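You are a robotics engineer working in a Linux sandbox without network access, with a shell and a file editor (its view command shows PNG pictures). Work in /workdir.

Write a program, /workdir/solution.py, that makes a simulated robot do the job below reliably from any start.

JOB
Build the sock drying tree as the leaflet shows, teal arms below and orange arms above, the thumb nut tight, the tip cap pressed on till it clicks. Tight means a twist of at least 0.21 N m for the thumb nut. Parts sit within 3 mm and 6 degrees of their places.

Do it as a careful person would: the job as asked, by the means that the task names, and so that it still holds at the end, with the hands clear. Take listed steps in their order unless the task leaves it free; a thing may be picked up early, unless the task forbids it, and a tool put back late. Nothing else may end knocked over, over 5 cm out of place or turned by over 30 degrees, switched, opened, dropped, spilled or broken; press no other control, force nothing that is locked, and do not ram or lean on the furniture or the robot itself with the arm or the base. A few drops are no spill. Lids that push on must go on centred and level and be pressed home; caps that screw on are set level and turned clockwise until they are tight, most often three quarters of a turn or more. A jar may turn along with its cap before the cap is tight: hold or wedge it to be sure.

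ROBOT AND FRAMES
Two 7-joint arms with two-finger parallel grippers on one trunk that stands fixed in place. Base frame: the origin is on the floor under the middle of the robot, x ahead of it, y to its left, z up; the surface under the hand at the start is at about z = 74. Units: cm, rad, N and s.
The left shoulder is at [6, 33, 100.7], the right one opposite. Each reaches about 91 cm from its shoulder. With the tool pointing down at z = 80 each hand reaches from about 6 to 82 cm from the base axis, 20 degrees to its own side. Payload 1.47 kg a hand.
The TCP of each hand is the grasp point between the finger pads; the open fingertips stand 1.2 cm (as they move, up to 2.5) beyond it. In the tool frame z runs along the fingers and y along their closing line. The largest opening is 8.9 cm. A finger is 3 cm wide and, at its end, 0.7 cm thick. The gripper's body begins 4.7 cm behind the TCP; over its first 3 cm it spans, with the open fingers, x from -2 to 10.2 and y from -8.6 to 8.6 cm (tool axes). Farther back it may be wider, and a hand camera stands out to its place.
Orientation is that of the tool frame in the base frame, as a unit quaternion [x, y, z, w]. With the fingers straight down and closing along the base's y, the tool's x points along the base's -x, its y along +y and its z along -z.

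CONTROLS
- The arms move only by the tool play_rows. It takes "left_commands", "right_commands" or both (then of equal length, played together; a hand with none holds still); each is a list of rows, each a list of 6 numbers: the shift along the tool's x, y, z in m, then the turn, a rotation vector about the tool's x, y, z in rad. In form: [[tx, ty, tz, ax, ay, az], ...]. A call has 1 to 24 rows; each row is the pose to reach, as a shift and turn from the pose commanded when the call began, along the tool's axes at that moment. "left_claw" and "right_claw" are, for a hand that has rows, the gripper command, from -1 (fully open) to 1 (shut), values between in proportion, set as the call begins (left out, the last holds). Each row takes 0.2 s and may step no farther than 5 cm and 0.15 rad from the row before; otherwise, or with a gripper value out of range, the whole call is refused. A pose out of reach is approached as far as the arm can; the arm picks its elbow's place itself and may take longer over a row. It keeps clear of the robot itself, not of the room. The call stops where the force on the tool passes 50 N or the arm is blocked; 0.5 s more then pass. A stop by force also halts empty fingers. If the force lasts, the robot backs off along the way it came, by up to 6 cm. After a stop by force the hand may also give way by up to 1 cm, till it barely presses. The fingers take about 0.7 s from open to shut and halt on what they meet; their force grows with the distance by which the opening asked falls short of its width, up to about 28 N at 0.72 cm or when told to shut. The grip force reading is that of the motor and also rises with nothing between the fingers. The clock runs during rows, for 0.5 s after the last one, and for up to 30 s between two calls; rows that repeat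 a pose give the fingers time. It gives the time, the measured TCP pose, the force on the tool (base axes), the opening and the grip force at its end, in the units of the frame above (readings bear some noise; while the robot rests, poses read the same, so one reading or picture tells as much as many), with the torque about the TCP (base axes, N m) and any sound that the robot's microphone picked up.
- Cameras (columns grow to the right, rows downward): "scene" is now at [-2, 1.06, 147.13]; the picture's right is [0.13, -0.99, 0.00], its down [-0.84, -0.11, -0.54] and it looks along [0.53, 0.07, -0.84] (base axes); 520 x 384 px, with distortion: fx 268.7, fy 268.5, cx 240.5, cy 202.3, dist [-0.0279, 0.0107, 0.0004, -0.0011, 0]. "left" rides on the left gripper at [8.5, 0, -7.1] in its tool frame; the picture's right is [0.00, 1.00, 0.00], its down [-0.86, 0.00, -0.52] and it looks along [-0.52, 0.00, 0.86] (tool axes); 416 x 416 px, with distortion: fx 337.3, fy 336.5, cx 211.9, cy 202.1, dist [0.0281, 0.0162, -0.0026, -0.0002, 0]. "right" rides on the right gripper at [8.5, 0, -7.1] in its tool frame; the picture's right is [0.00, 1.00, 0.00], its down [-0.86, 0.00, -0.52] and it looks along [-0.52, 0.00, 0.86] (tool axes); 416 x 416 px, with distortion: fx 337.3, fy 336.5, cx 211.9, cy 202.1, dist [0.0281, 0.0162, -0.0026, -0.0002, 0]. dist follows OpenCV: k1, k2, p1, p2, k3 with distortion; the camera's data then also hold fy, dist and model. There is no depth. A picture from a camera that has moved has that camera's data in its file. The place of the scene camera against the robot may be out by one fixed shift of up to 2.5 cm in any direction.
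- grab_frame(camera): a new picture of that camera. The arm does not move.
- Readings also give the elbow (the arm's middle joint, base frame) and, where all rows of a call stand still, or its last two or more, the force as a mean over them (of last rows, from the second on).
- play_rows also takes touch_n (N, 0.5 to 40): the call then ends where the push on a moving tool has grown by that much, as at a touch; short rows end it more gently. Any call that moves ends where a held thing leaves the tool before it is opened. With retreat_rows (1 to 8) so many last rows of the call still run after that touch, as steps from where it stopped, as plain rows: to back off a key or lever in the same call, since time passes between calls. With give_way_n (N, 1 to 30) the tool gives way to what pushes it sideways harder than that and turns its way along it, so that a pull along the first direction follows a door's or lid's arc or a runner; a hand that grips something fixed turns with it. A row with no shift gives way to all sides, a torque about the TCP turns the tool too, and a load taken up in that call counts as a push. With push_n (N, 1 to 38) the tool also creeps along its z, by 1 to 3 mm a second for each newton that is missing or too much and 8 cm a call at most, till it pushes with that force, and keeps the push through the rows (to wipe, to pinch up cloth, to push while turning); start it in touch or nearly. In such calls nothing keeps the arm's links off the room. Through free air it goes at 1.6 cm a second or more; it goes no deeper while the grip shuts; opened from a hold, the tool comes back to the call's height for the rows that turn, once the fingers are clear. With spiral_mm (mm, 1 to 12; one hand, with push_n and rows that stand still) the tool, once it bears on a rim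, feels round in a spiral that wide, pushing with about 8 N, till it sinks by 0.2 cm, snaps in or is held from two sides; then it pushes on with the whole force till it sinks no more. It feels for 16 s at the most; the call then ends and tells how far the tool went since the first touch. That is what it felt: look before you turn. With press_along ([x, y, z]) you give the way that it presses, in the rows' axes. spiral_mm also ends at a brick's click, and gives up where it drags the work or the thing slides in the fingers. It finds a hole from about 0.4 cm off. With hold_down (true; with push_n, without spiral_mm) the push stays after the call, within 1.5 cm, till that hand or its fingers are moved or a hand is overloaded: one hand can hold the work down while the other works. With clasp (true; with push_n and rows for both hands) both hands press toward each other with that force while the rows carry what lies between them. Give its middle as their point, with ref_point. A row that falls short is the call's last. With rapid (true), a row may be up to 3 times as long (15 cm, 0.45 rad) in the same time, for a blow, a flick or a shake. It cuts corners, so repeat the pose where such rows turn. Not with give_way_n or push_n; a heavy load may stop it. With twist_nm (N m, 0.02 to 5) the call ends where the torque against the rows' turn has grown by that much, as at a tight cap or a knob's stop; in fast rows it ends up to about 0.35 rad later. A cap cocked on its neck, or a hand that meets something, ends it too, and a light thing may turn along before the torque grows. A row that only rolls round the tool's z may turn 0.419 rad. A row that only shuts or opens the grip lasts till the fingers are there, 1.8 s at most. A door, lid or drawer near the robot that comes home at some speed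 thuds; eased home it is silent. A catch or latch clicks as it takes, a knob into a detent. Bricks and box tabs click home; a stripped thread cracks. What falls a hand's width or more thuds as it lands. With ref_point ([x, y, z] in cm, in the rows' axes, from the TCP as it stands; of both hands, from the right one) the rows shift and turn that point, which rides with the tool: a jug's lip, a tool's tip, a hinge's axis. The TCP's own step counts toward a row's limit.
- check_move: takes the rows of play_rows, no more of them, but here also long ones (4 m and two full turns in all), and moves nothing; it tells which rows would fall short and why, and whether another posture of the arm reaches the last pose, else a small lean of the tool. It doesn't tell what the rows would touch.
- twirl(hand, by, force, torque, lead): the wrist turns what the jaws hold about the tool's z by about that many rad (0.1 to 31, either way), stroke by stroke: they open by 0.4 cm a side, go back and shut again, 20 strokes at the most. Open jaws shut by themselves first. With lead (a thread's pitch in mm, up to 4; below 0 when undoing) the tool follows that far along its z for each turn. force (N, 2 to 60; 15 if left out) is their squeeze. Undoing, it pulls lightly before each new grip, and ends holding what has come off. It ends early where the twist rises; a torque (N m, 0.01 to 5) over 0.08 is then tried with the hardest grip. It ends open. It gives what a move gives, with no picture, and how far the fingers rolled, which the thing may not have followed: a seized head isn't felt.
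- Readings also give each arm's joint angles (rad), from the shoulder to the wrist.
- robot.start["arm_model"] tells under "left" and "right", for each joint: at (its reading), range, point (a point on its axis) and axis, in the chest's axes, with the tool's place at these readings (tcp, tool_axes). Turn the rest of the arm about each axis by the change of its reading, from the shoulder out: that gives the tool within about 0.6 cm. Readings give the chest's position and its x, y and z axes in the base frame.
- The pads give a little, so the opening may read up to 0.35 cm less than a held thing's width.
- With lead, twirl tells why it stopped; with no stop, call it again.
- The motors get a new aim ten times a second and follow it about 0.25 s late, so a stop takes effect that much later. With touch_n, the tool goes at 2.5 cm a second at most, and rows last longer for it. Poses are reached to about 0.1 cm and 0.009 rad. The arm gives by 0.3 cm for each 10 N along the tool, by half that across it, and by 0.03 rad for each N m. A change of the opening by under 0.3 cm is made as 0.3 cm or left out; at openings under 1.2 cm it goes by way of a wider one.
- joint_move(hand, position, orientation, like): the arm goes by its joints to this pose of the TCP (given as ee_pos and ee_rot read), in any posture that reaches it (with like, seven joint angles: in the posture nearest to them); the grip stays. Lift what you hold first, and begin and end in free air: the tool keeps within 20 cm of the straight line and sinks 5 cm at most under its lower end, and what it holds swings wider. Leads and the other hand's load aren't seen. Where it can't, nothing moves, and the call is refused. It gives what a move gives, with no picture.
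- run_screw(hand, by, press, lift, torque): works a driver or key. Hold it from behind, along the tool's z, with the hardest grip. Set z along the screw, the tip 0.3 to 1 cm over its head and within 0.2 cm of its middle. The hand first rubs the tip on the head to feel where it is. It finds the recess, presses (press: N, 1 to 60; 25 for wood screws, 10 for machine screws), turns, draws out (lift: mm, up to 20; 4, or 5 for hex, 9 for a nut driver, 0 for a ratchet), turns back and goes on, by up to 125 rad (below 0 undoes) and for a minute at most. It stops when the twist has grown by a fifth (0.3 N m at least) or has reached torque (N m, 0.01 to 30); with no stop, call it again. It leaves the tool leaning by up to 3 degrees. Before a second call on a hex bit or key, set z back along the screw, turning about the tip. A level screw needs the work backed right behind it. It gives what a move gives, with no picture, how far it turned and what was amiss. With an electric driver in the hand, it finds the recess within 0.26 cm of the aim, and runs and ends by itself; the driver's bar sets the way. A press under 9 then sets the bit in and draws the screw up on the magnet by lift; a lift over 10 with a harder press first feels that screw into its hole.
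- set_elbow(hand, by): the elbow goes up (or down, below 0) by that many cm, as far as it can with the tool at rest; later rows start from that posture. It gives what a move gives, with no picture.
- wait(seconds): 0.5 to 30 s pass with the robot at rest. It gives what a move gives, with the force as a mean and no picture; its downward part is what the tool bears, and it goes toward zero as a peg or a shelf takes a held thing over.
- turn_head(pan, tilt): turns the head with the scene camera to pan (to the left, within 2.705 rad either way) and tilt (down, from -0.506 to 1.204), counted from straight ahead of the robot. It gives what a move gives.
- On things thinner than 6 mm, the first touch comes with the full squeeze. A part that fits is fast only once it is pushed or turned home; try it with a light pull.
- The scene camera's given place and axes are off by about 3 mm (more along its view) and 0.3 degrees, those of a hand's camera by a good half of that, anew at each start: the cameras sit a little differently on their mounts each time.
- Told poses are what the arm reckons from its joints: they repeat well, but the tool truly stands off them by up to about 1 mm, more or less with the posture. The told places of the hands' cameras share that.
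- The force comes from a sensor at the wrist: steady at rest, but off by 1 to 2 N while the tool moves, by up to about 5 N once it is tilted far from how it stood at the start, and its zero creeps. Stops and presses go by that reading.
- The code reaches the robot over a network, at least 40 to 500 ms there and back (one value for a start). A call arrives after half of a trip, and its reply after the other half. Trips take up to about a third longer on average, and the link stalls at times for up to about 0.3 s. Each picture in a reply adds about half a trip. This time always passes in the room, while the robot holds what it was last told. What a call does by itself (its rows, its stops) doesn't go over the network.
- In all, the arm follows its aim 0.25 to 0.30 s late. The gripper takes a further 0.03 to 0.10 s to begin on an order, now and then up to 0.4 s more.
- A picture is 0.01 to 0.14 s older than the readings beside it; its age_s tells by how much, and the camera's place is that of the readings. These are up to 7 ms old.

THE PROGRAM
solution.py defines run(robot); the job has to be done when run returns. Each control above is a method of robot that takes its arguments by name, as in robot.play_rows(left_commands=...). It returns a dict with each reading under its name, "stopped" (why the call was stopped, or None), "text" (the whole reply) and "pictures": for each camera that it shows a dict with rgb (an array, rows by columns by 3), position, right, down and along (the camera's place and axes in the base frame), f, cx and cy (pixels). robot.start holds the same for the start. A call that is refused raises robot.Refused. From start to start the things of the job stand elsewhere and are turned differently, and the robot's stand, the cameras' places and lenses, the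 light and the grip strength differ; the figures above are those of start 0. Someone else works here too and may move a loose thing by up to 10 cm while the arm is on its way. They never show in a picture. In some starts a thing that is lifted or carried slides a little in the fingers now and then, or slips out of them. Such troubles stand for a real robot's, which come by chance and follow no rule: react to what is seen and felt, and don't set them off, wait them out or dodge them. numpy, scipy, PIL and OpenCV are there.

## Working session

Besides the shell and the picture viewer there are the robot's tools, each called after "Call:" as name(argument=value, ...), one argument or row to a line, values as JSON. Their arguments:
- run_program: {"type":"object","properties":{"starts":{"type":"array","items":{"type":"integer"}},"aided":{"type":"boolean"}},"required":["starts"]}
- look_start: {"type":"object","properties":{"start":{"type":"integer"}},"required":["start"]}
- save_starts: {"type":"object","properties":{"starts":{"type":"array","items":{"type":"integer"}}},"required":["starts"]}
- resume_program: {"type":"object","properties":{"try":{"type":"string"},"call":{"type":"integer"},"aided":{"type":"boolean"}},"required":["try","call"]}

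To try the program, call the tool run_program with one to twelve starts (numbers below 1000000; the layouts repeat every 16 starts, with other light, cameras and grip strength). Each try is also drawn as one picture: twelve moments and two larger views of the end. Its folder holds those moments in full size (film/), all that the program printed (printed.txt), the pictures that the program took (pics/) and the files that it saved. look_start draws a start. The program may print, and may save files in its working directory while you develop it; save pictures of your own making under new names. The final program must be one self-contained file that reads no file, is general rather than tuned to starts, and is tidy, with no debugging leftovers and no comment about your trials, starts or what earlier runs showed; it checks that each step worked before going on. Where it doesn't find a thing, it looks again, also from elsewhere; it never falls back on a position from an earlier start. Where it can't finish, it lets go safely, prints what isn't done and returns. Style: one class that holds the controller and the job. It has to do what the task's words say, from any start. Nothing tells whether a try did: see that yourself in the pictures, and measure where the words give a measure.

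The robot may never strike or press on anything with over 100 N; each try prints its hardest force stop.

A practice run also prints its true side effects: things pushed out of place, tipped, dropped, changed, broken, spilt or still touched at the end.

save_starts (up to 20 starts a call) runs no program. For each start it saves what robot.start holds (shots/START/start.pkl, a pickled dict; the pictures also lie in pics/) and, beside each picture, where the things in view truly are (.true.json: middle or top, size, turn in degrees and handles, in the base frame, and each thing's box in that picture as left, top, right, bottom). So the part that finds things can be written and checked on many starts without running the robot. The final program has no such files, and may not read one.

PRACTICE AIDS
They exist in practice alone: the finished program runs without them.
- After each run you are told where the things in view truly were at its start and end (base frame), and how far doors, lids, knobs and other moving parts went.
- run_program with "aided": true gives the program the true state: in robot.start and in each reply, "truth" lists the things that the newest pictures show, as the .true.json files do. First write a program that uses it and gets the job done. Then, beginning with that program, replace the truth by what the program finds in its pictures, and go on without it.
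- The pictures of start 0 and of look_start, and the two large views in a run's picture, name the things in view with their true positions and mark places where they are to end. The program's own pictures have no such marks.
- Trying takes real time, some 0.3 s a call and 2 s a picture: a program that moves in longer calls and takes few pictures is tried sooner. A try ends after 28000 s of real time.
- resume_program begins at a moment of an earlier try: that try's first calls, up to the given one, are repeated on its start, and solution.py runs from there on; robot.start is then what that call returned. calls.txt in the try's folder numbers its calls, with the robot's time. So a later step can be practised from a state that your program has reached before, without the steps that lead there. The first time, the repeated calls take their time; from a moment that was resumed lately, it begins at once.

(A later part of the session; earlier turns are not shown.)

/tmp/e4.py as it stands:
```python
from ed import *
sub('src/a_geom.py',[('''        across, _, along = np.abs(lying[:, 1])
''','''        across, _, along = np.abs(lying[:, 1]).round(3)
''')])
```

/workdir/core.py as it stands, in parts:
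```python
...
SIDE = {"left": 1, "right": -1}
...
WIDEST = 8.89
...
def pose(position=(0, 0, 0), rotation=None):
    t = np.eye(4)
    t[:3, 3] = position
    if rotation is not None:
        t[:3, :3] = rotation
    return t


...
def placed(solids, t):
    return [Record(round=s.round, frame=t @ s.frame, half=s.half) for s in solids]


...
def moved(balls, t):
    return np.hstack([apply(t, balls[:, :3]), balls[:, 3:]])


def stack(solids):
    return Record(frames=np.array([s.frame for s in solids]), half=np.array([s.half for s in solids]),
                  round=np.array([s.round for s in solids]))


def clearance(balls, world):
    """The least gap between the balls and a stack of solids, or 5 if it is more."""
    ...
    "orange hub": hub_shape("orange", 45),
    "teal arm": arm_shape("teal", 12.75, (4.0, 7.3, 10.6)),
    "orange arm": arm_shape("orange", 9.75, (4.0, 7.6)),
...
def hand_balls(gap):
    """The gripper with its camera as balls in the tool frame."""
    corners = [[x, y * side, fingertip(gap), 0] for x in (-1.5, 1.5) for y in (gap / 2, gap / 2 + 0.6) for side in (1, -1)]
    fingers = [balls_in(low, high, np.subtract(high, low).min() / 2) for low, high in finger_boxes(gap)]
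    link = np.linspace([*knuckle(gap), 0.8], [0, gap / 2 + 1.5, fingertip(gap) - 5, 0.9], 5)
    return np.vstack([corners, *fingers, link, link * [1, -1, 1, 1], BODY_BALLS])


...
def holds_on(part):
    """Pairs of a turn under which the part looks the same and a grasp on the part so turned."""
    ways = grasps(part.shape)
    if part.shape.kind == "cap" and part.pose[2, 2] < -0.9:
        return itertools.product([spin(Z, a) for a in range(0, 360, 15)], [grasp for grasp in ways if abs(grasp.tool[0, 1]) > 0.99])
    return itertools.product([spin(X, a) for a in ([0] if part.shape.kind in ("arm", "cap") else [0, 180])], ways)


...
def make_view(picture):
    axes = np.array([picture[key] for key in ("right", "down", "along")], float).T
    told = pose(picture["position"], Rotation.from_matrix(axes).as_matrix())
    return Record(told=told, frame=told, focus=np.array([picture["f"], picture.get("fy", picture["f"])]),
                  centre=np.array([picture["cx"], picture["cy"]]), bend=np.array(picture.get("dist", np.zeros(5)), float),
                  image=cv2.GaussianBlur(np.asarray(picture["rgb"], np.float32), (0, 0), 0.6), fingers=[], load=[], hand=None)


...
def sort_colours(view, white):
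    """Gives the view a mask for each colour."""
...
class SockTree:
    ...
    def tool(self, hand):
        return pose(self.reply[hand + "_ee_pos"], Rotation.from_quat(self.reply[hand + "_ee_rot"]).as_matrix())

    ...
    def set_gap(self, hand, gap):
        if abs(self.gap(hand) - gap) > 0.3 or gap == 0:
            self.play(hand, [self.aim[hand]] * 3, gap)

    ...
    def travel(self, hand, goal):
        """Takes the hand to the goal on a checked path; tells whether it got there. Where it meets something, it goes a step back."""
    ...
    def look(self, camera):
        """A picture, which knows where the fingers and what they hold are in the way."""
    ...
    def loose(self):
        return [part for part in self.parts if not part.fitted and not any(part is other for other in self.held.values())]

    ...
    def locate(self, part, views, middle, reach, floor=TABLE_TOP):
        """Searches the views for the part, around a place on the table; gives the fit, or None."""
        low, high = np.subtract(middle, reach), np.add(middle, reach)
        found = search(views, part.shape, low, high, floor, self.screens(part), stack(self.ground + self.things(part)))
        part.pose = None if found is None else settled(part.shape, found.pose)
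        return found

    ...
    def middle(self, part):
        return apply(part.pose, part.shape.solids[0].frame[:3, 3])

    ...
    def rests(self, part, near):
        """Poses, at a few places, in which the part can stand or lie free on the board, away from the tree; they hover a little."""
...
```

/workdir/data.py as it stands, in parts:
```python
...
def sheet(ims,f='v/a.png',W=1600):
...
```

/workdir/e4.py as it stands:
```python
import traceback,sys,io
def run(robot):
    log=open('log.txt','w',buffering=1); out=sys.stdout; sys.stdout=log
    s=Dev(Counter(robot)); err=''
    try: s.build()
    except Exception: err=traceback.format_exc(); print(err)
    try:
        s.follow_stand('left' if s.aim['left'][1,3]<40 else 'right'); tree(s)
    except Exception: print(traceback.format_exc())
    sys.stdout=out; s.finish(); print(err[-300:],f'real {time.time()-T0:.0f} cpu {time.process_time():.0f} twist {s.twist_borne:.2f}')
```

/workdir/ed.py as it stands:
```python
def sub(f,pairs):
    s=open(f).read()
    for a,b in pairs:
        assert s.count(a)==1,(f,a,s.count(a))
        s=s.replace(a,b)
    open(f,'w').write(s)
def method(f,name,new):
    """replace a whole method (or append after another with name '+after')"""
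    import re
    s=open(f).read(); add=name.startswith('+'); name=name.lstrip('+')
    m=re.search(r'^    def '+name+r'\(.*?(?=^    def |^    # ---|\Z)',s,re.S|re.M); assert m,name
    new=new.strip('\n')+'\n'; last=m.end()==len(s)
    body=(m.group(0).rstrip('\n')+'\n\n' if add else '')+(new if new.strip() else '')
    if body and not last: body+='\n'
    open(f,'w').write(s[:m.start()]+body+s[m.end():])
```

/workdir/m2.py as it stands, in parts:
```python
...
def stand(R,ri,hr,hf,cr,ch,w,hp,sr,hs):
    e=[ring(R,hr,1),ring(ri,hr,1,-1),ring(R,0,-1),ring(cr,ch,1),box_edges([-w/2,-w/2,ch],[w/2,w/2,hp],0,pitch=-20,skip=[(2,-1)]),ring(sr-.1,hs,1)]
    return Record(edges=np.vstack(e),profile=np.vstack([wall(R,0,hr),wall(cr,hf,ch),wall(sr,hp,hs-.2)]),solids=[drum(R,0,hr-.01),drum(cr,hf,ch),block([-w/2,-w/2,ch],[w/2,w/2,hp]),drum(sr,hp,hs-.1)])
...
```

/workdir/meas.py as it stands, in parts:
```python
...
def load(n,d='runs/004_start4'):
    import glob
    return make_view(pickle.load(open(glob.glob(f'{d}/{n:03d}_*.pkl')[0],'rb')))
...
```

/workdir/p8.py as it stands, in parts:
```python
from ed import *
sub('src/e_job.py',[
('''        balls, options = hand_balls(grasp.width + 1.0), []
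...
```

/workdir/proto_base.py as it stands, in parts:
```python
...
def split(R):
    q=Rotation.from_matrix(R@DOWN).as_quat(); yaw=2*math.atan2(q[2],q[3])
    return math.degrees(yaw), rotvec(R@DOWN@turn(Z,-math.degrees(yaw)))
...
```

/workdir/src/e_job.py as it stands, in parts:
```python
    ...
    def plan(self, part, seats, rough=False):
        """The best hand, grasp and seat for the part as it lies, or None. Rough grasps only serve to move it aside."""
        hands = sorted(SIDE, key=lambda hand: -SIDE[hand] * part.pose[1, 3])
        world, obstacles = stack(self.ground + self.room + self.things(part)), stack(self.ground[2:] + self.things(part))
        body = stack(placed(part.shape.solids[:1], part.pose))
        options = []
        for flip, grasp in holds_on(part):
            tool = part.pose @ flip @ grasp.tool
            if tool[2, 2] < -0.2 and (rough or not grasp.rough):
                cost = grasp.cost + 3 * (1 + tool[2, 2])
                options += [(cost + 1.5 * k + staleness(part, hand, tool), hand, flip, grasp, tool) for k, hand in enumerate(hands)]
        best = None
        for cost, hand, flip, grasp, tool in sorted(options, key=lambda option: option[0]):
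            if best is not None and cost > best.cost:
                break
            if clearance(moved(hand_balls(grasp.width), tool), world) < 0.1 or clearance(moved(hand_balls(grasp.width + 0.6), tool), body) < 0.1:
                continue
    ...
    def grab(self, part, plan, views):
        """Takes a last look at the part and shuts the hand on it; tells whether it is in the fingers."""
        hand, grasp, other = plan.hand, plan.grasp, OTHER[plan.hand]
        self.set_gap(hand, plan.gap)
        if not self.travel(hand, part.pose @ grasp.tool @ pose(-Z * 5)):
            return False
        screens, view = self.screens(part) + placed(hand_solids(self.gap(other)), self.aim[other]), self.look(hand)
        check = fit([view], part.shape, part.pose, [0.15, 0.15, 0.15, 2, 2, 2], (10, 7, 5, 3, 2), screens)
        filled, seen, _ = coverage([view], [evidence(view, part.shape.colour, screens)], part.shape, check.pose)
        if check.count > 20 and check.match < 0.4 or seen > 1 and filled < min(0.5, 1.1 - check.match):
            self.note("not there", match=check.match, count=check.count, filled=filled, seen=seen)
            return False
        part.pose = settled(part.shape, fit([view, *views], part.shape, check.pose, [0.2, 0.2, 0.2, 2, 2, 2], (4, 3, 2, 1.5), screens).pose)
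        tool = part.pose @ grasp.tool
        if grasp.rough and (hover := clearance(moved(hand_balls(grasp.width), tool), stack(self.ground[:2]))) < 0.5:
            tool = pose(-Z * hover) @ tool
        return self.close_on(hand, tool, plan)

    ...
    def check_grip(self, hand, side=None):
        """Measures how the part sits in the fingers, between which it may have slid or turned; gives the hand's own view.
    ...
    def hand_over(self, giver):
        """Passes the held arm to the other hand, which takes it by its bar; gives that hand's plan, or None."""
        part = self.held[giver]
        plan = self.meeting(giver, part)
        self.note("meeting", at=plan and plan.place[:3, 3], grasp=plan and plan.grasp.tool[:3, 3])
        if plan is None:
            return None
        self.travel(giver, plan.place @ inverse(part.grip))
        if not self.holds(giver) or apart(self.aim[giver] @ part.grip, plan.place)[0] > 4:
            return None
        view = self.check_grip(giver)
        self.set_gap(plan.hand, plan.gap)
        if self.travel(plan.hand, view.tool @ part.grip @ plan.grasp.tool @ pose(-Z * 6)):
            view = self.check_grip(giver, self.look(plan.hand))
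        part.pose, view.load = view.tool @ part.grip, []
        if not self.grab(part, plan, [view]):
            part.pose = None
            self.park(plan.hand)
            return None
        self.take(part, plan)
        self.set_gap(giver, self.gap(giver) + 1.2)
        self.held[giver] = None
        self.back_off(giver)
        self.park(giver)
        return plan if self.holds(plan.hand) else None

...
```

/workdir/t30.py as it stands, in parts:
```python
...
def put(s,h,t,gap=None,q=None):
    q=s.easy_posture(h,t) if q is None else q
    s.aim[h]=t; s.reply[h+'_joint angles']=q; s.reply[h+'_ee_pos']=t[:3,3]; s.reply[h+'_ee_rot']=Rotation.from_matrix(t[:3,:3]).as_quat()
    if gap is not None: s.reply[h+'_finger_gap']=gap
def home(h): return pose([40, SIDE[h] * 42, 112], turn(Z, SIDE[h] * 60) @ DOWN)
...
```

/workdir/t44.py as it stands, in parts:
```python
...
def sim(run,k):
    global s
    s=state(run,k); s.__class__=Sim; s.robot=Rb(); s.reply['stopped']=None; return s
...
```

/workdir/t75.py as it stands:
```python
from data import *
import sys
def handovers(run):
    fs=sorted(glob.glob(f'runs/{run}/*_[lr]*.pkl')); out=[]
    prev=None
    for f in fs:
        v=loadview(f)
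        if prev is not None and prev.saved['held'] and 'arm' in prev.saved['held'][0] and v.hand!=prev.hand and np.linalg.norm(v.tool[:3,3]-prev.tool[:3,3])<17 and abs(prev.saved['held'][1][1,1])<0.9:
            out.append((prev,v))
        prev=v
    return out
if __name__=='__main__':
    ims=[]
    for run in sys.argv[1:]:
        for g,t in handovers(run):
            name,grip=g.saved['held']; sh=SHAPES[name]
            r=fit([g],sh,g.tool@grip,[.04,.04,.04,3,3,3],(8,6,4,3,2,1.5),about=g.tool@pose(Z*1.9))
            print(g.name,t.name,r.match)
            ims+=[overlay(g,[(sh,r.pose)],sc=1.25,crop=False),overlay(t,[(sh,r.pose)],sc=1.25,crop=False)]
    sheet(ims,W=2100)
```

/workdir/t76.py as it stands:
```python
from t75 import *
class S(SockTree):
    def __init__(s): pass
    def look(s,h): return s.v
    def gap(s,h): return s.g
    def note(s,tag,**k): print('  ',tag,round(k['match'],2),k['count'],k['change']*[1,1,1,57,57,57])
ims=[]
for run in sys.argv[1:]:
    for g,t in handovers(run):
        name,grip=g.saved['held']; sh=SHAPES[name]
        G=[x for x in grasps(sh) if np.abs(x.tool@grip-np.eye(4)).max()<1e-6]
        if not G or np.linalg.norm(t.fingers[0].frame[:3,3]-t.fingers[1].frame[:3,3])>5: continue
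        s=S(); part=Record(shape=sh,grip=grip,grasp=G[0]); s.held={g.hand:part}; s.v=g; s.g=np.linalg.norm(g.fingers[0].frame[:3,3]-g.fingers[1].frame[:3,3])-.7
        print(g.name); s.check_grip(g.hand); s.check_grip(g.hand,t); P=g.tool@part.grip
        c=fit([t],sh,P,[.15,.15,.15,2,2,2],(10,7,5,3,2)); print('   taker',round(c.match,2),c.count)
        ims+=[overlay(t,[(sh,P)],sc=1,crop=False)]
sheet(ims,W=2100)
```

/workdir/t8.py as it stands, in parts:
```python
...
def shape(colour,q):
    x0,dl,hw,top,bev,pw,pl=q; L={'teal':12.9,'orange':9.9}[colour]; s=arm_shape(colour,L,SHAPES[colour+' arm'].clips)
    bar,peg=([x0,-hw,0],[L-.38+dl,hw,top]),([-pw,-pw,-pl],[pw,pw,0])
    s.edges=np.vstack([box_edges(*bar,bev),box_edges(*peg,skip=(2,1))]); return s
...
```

View /workdir/v/a.png

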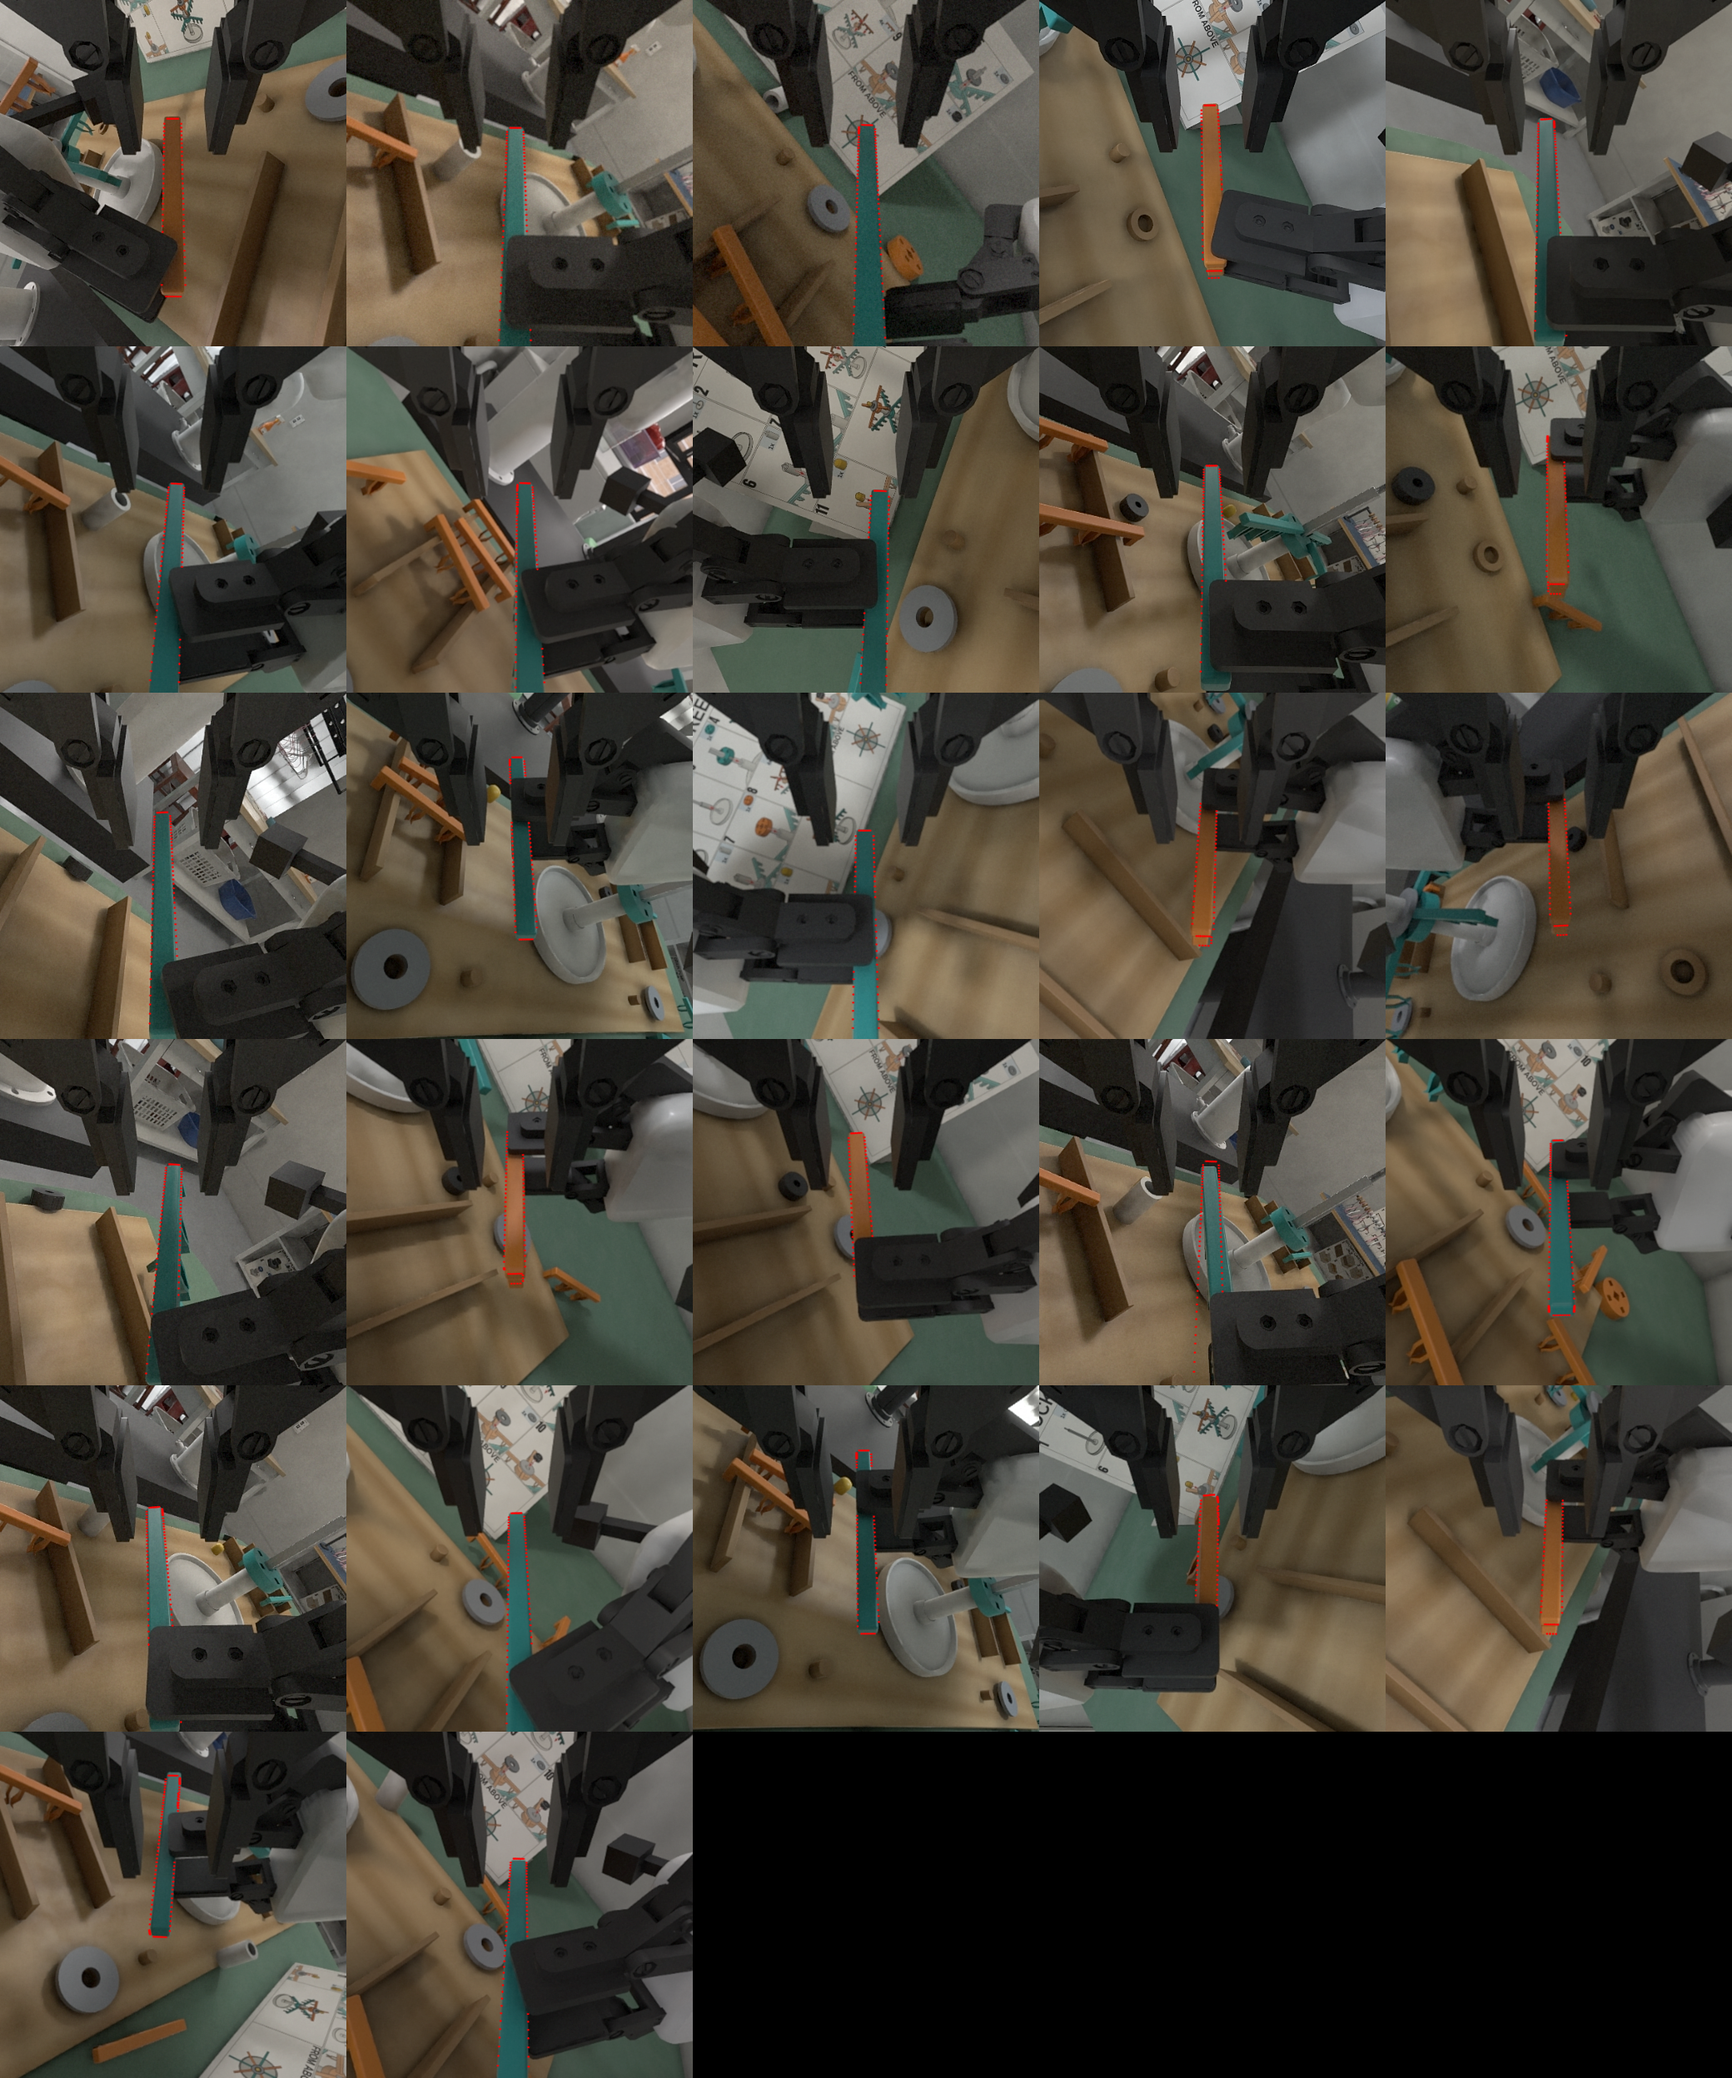

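```bash
cd /workdir && sed -i 's/print(g.name); s.check_grip(g.hand); s.check_grip/print(g.name[5:-4],end=""); s.check_grip/; s/\*\[1,1,1,57,57,57\])$/*[1,1,1,57,57,57],end="")/' t76.py && python3 -u t76.py $(grep -l meeting runs/0[34]*/log.txt | cut -d/ -f2)
```

```text
031_start38/216_left   grip 0.82 136 [-0.04  0.11  0.02 -2.3   0.81 -1.58]   taker 0.9 73
032_start55/047_left   grip 0.85 149 [ 0.01 -0.13 -0.06 -0.7  -0.21  1.51]   taker 0.92 76
032_start56/077_right   grip 0.88 111 [-0.19  0.2  -0.22 -2.19 -0.87 -0.34]   taker 0.86 98
032_start60/123_right   grip 0.91 151 [ 0.05 -0.15  0.03 -1.15  0.31 -0.2 ]   taker 0.96 72
033_start68/070_left   grip 0.96 142 [ 0.01 -0.48  0.04  2.65  0.46  1.63]   taker 0.96 80
033_start71/045_left   grip 0.82 130 [-0.01  0.03  0.11  3.17  1.12  0.13]   taker 0.9 78
033_start72/062_left   grip 0.86 168 [-0.45  0.23 -0.07  0.46  0.41  0.34]   taker 0.76 92
036_start74/047_left   grip 0.92 160 [ 0.14 -0.02 -0.05 -0.8  -0.02 -3.7 ]   taker 0.9 61
036_start74/071_left   grip 0.9 146 [ 0.03  0.05  0.03  2.11  0.38 -0.18]   taker 0.92 80
036_start76/113_right   grip 0.69 158 [ 0.2   0.07  0.18  0.46  1.77 -0.38]   taker 0.87 89
036_start87/065_left   grip 0.78 145 [ 0.05 -0.28  0.14  7.84  1.38  0.92]   taker 0.7 84
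036_start88/034_left   grip 0.86 181 [-0.04  0.13 -0.12 -0.69 -0.19  0.13]   taker 0.77 88
036_start92/081_left   grip 0.82 153 [-0.    0.   -0.07 -0.23 -0.59  0.64]   taker 0.79 58
036_start92/113_right   grip 0.77 132 [-0.14 -0.18  0.14 -1.37  1.61  0.56]   taker 0.66 64
041_start86/109_right   grip 0.83 139 [ 0.07  0.03  0.02 -0.    0.62  0.01]   taker 0.9 70
041_start87/069_left   grip 0.76 162 [ 0.03  0.22  0.13  6.55  1.22 -0.45]   taker 0.84 103
041_start92/094_right   grip 0.85 135 [ 0.15 -0.05  0.07  0.62  1.05  0.45]   taker 0.77 69
041_start92/100_right   grip 0.88 141 [ 0.03 -0.18 -0.01  0.36  0.16 -0.19]   taker 0.94 65
043_start87/045_left   grip 0.85 132 [-0.1   0.16 -0.02  4.45  0.1  -0.1 ]   taker 0.67 78
043_start87/082_right   grip 0.84 200 [ 0.04  0.17 -0.12 -1.31 -0.7   0.45]   taker 0.85 102
046_start87/042_left   grip 0.88 136 [-0.05 -0.62 -0.03  1.61 -0.04  4.  ]   taker 0.94 71
046_start87/048_right   grip 0.9 134 [-0.14  0.36  0.15 -1.65  1.26 -0.62]   taker 0.94 82
046_start88/034_left   grip 0.91 170 [ 0.06  0.14 -0.14 -0.93 -0.38 -0.06]   taker 0.95 81
046_start88/126_left   grip 0.68 133 [-0.19 -0.05  0.15  8.55  1.   -0.71]   taker 0.83 71
046_start92/086_right   grip 0.81 129 [-0.04 -0.18  0.02 -0.18  0.71  0.38]   taker 0.75 65
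048_start103/062_left   grip 0.83 206 [ 0.03  0.07 -0.1  -1.35 -0.13 -4.02]   taker 0.91 107
048_start103/068_right   grip 0.81 168 [-0.01  0.17 -0.07 -0.61  0.11 -0.29]   taker 0.87 85
```

```bash
cd /workdir && ls runs/047_start103 runs/047_start103/pics | head -20; ls runs/047_start103/pics | wc -l; sed -n '1,6p' runs/047_start103/calls.txt | cut -c1-250; wc -l runs/047_start103/calls.txt
```

```text
runs/047_start103:
calls.txt
film
film.png
pics
printed.txt
solution.py

runs/047_start103/pics:
000_left.json
000_left.png
000_right.json
000_right.png
000_scene.json
000_scene.png
012_scene.json
012_scene.png
015_left.json
015_left.png
019_left.json
282
1 0.9 s play_rows
2 2.2 s play_rows
3 2.5 s check_move
4 5.2 s play_rows
5 7.7 s joint_move
6 7.9 s check_move
571 runs/047_start103/calls.txt
```

```bash
cd /workdir && cat > /tmp/e.py <<'E'
from ed import *
sub('src/e_job.py',[("""        view = self.check_grip(giver)
        self.set_gap(plan.hand, plan.gap)
        if self.travel(plan.hand, view.tool @ part.grip @ plan.grasp.tool @ pose(-Z * 6)):
            view = self.check_grip(giver, self.look(plan.hand))
""","""        self.set_gap(plan.hand, plan.gap)
        near = self.travel(plan.hand, self.aim[giver] @ part.grip @ plan.grasp.tool @ pose(-Z * 6))
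        view = self.check_grip(giver, self.look(plan.hand) if near else None)
""")])
E
PYTHONPATH=. python3 /tmp/e.py; python3 mk.py e4.py
cat > t77.py <<'E'
from data import *
import sys
fs=sorted(glob.glob(f'runs/{sys.argv[1]}/pics/*.png'),key=lambda f:int(f.split('/')[-1].split('_')[0]))[int(sys.argv[2]):int(sys.argv[3])]
ims=[]
for f in fs:
    im=np.ascontiguousarray(cv2.resize(cv2.imread(f),(200,200),interpolation=cv2.INTER_AREA)[::-1,::-1]); im=(255*(im/255)**.75).astype(np.uint8)
    cv2.putText(im,f.split('/')[-1][:-7],(2,195),0,.6,(0,255,255),2); ims.append(im)
sheet(ims,W=2000)
E
python3 t77.py 047_start103 60 141
```

```text
(no output)
```

View /workdir/v/a.png

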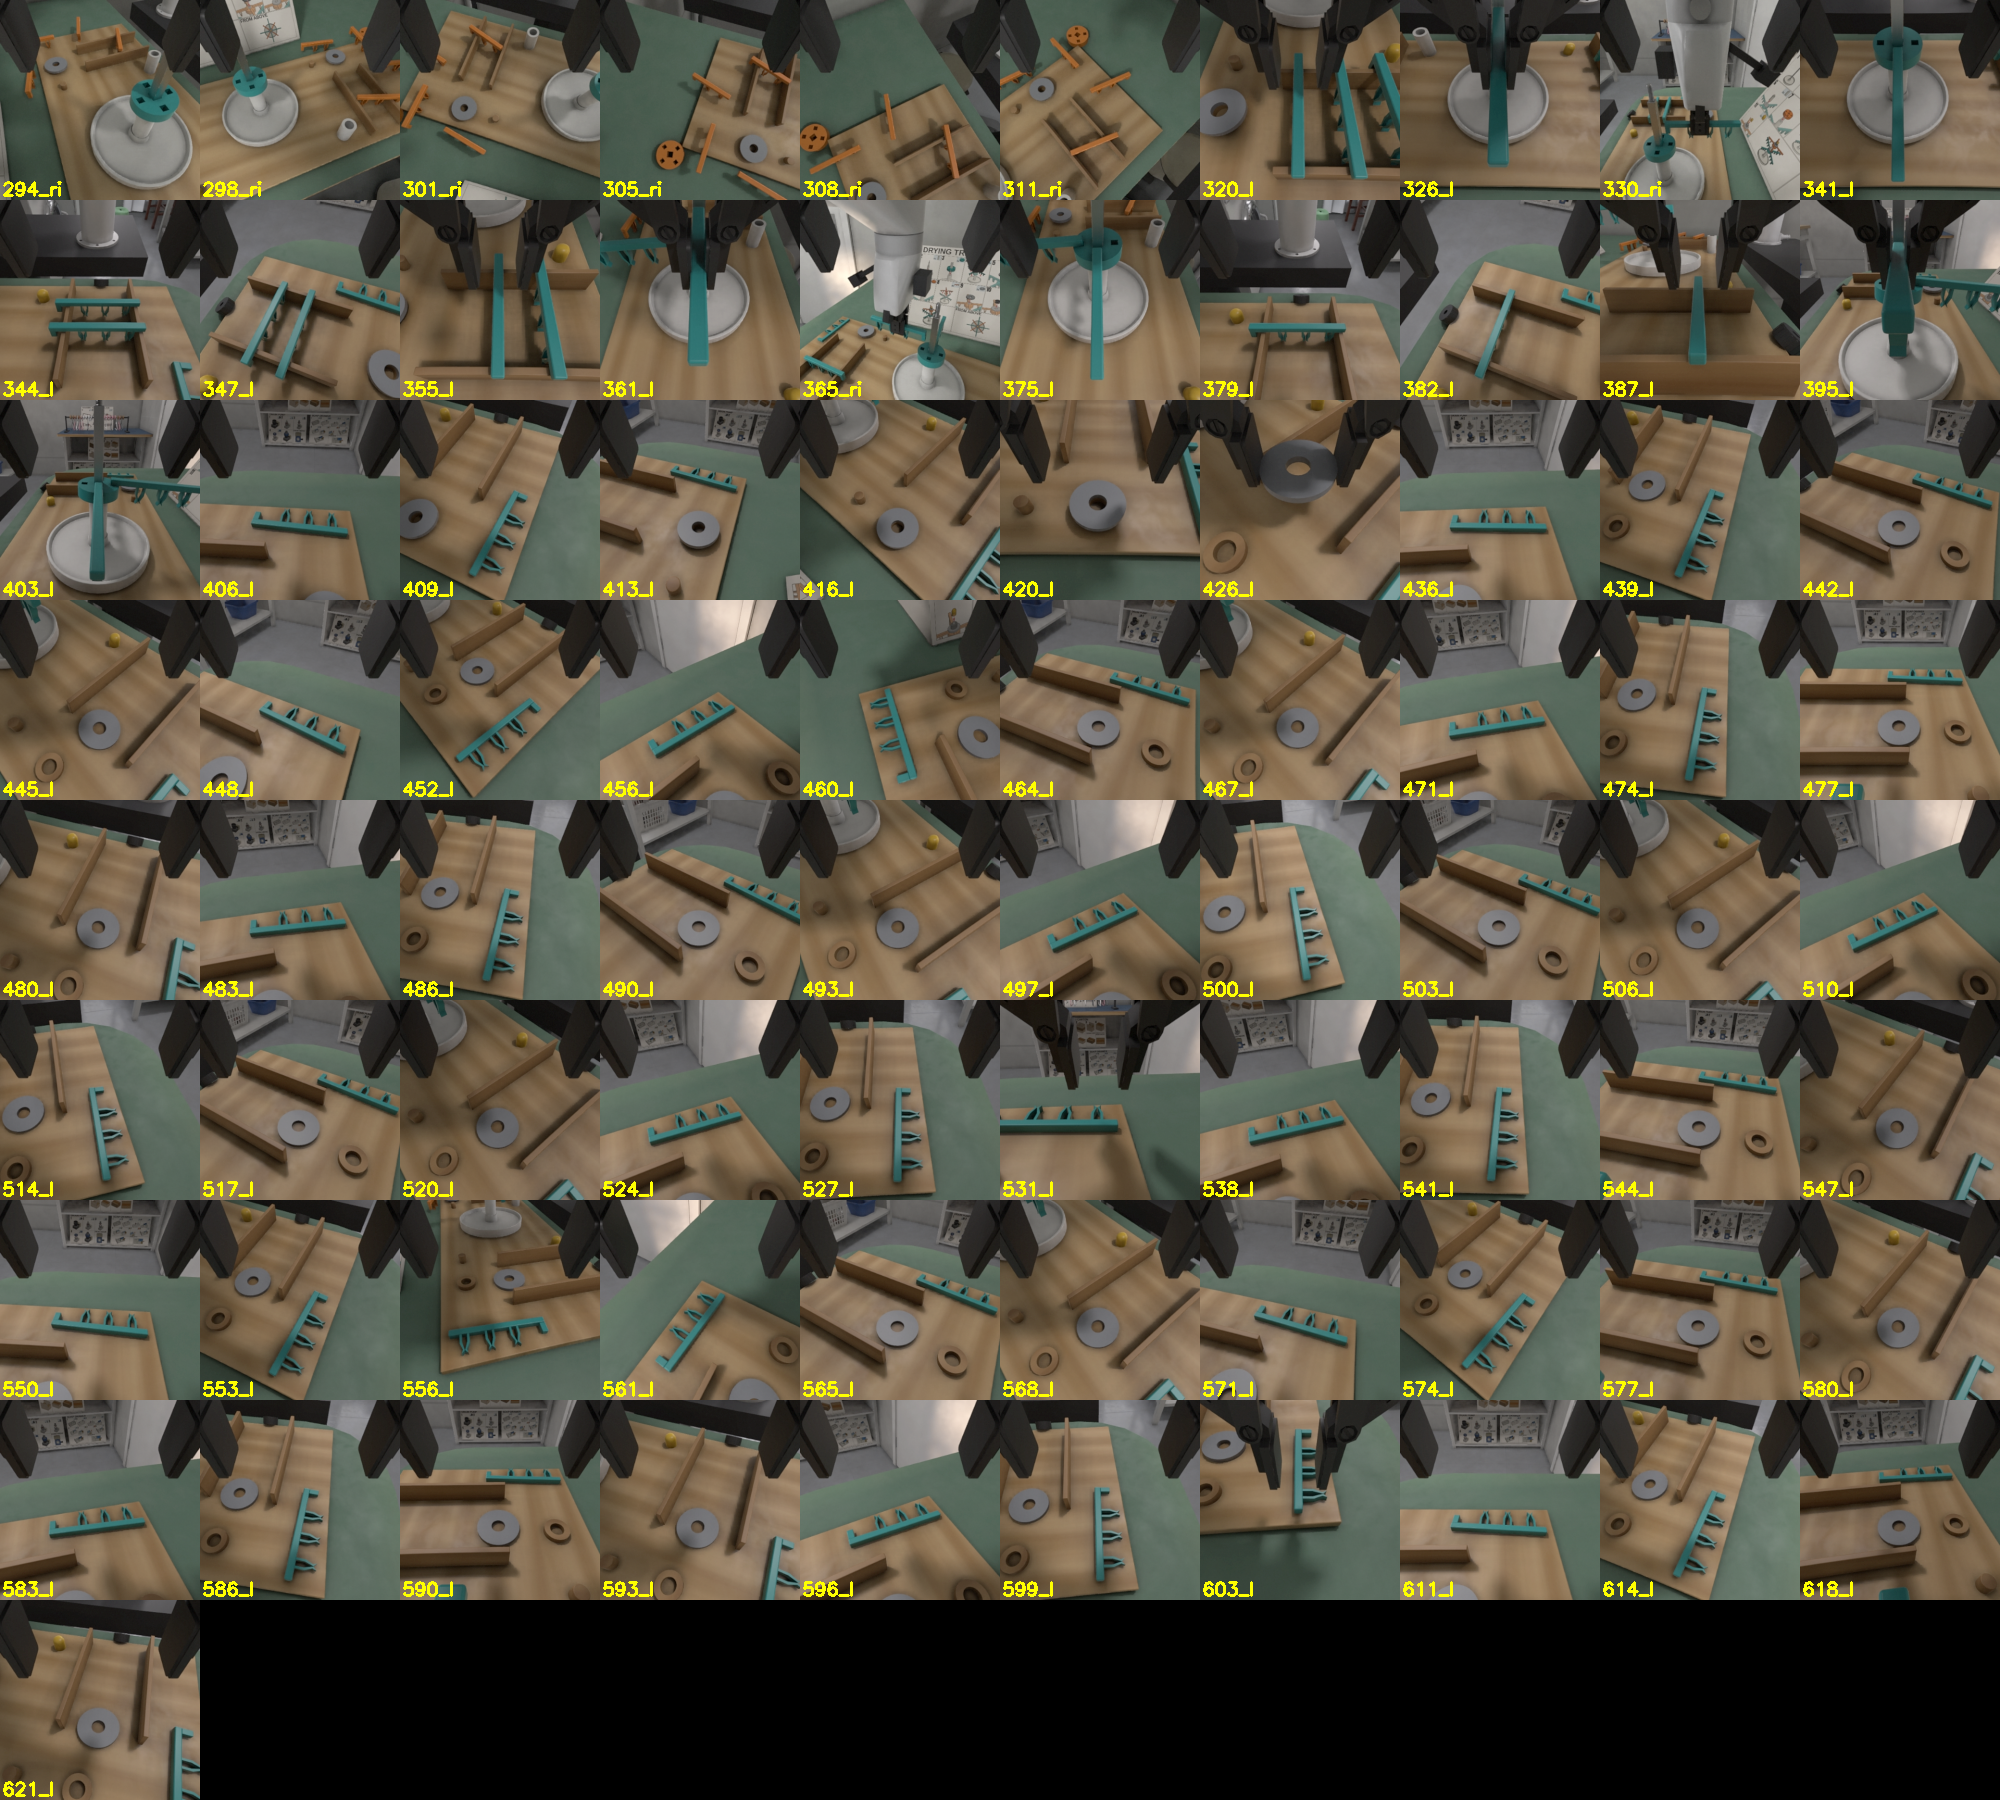

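```bash
cd /workdir && cat > t78.py <<'E'
from t44 import *
s=sim('048_start103',5); print(s.stand[:3,3])
def pv(n):
    f=glob.glob(f'runs/047_start103/pics/{n}_left.png')[0]; p=json.load(open(f[:-3]+'json')); p['rgb']=cv2.imread(f)[...,::-1]
    v=make_view(p); v.frame=v.told@s.mount_error['left']; sort_colours(v,s.white['left']); return v
part=[p for p in s.loose() if p.name=='teal arm'][0]
for p in s.loose():
    if p.pose is not None and np.linalg.norm(s.middle(p)[:2]-[51,44])<14: p.pose=None
for h in SIDE: put(s,h,home(h),WIDEST)
for a,b in ((406,409),(436,439),(471,474)):
    r=s.locate(part,[pv(a),pv(b)],[51,44],12); print(s.middle(part),part.pose[:3,2],round(r.score,2),r.sure,clearance(moved(part.shape.balls,part.pose),stack(s.ground[:2])))
    pl=s.plan(part,s.rests(part,s.middle(part)),rough=True); print(pl and (pl.grasp.tool[:3,3],pl.cost))
E
python3 -u t78.py
```

```text
[44.72  8.16 75.47]
[51.1  43.17 75.77] [-0.06 -1.    0.07] 1.6 True -0.21289745704992813
None
[51.11 43.21 75.77] [-0.06 -1.    0.06] 1.62 True -0.2063800735263982
None
[51.1  43.19 75.76] [-0.06 -1.    0.06] 1.68 True -0.21659501469515308
None
```

```bash
cd /workdir && cat > /tmp/e.py <<'E'
from ed import *
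sub('src/e_job.py',[("""        body = stack(placed(part.shape.solids[:1], part.pose))
        options = []
        for flip, grasp in holds_on(part):
            tool = part.pose @ flip @ grasp.tool
""","""        sunk = np.clip(-self.height(moved(part.shape.balls, part.pose)), 0, 0.4)
        resting = pose(Z * sunk) @ part.pose
        body, options = stack(placed(part.shape.solids[:1], resting)), []
        for flip, grasp in holds_on(part):
            tool = resting @ flip @ grasp.tool
"""),
("""        if grasp.rough and (hover := clearance(moved(hand_balls(grasp.width), tool), stack(self.ground[:2]))) < 0.5:
""","""        if (hover := self.height(moved(hand_balls(grasp.width), tool))) < 0.5 * grasp.rough:
""")])
method('src/e_job.py','+middle','''
    def height(self, balls):
        """How far the balls stand over the board and the table."""
        return clearance(balls, stack(self.ground[:2]))
''')
E
PYTHONPATH=. python3 /tmp/e.py; python3 mk.py e4.py; python3 -u t78.py; cat t47.py; cat t53.py
```

```text
[44.72  8.16 75.47]
[51.1  43.17 75.77] [-0.06 -1.    0.07] 1.6 True -0.21289745704992813
(array([ 0.  ,  2.32, -0.3 ]), np.float64(4.927685435606155))
[51.11 43.21 75.77] [-0.06 -1.    0.06] 1.62 True -0.2063800735263982
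(array([10.6 ,  2.25, -0.95]), np.float64(2.732070026215048))
[51.1  43.19 75.76] [-0.06 -1.    0.06] 1.68 True -0.21659501469515308
(array([10.6 ,  2.25, -0.95]), np.float64(2.7301793377415495))
# offline: plans for every stage of stored runs, compare availability and time
from t44 import *
import t44
for run in sys.argv[1:]:
  for k in (1,2,5,6,7,9,12,13,14,15):
    s=sim(run,k)
    for h in SIDE: put(s,h,home(h),WIDEST)
    c=[p for p in s.loose() if p.name==STEPS[k] and p.pose is not None]
    if not c: continue
    part=c[0]; t=time.time(); pl=s.plan(part,s.seats(part))
    if pl is None: print(run,k,part.name,'NO PLAN'); continue
    part.pose=part.pose@pl.flip; h=pl.hand; s.reply[h+'_finger_gap']=pl.gap
    a=s.travel(h,part.pose@pl.grasp.tool@pose(-Z*5)); s.line(h,part.pose@pl.grasp.tool); s.reply[h+'_finger_gap']=pl.grasp.width
    L=s.headroom(h,part); s.take(part,pl); s.shift(h,Z*L)
    b=s.travel(h,pose(Z*2)@s.entry(part,pl.seat)@pl.grasp.tool); s.shift(h,-Z*2); d=s.lowest(s.aim[h],hand_balls(s.gap(h)+.5),s.world(h),s.descent(part,pl.seat))
    print(run,k,part.name,h,round(pl.cost,1),a,b,round(d,1),round(s.arm_depth(h,d),1),round(time.time()-t))
# coverage of dropped-part positions: python3 t53.py RUN stage n [seed]
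from t44 import *
run,k,n=sys.argv[1],int(sys.argv[2]),int(sys.argv[3]); rng=np.random.default_rng(int(sys.argv[4]) if len(sys.argv)>4 else 0)
s=sim(run,k)
for h in SIDE: put(s,h,home(h),WIDEST)
part=[p for p in s.loose() if p.name==STEPS[k]][0]; sh=part.shape; part.misses=[]
for p in s.loose(): p.pose=None
def drop():
    W=stack(s.ground+s.things(part))
    while True:
        r=20*math.sqrt(rng.uniform()); a=rng.uniform(0,360); roll=rng.choice({'cap':(0,90,90,90),'spacer':(90,),'arm':(90,-90)}.get(sh.kind,(0,)))
        t=pose(s.stand[:3,3]+turn(Z,a)@X*r,turn(Z,rng.uniform(0,360))@turn(X,roll))@inverse(sh.solids[0].frame)
        b=moved(sh.balls,t); t=pose(Z*(s.stand[2,3]+(TRAY_FLOOR if r<8 else 0)-(b[:,2]-b[:,3]).min()))@t
        if clearance(moved(sh.balls,t),W)>-0.02 and -15<t[0,3]-s.stand[0,3]<13: return t,r,a,roll
if __name__=='__main__':
  bad=0
  for i in range(n):
    part.pose,r,a,roll=drop(); t=time.time()
    pl=s.plan(part,s.rests(part,s.middle(part)),rough=True)
    if pl is None: bad+=1; print(f'r {r:.1f} a {a:.0f} roll {roll} axis {(math.degrees(math.atan2(part.pose[1,2],part.pose[0,2]))-a)%180:.0f} t {time.time()-t:.0f}',flush=True)
  print(STEPS[k],bad,'of',n)
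```

```bash
cd /workdir
python3 -u t47.py 046_start89 2>&1 | tail -12; python3 mk.py e4.py
```

```text
046_start89 1 teal hub left 0.8 True True 7.5 7.5 0
  joint_move [ 0.05 -0.28  0.02  2.36 -0.17  1.16  0.45]
046_start89 2 teal arm left 3.1 True True 2.0 2.0 3
046_start89 5 teal arm left 1.9 True True 2.0 2.0 1
046_start89 6 lock disc right 0.9 True True 6.9 6.9 1
046_start89 7 short spacer left 0.6 True True 10.5 10.5 1
046_start89 9 orange arm right 2.6 True True 2.0 2.0 1
046_start89 12 orange arm right 1.1 True True 2.0 2.0 0
046_start89 13 lock disc right 1.4 True True 4.0 4.0 4
046_start89 14 thumb nut left 1.4 True True 2.7 2.7 3
046_start89 15 tip cap right 2.6 True True 1.7 1.7 10
```

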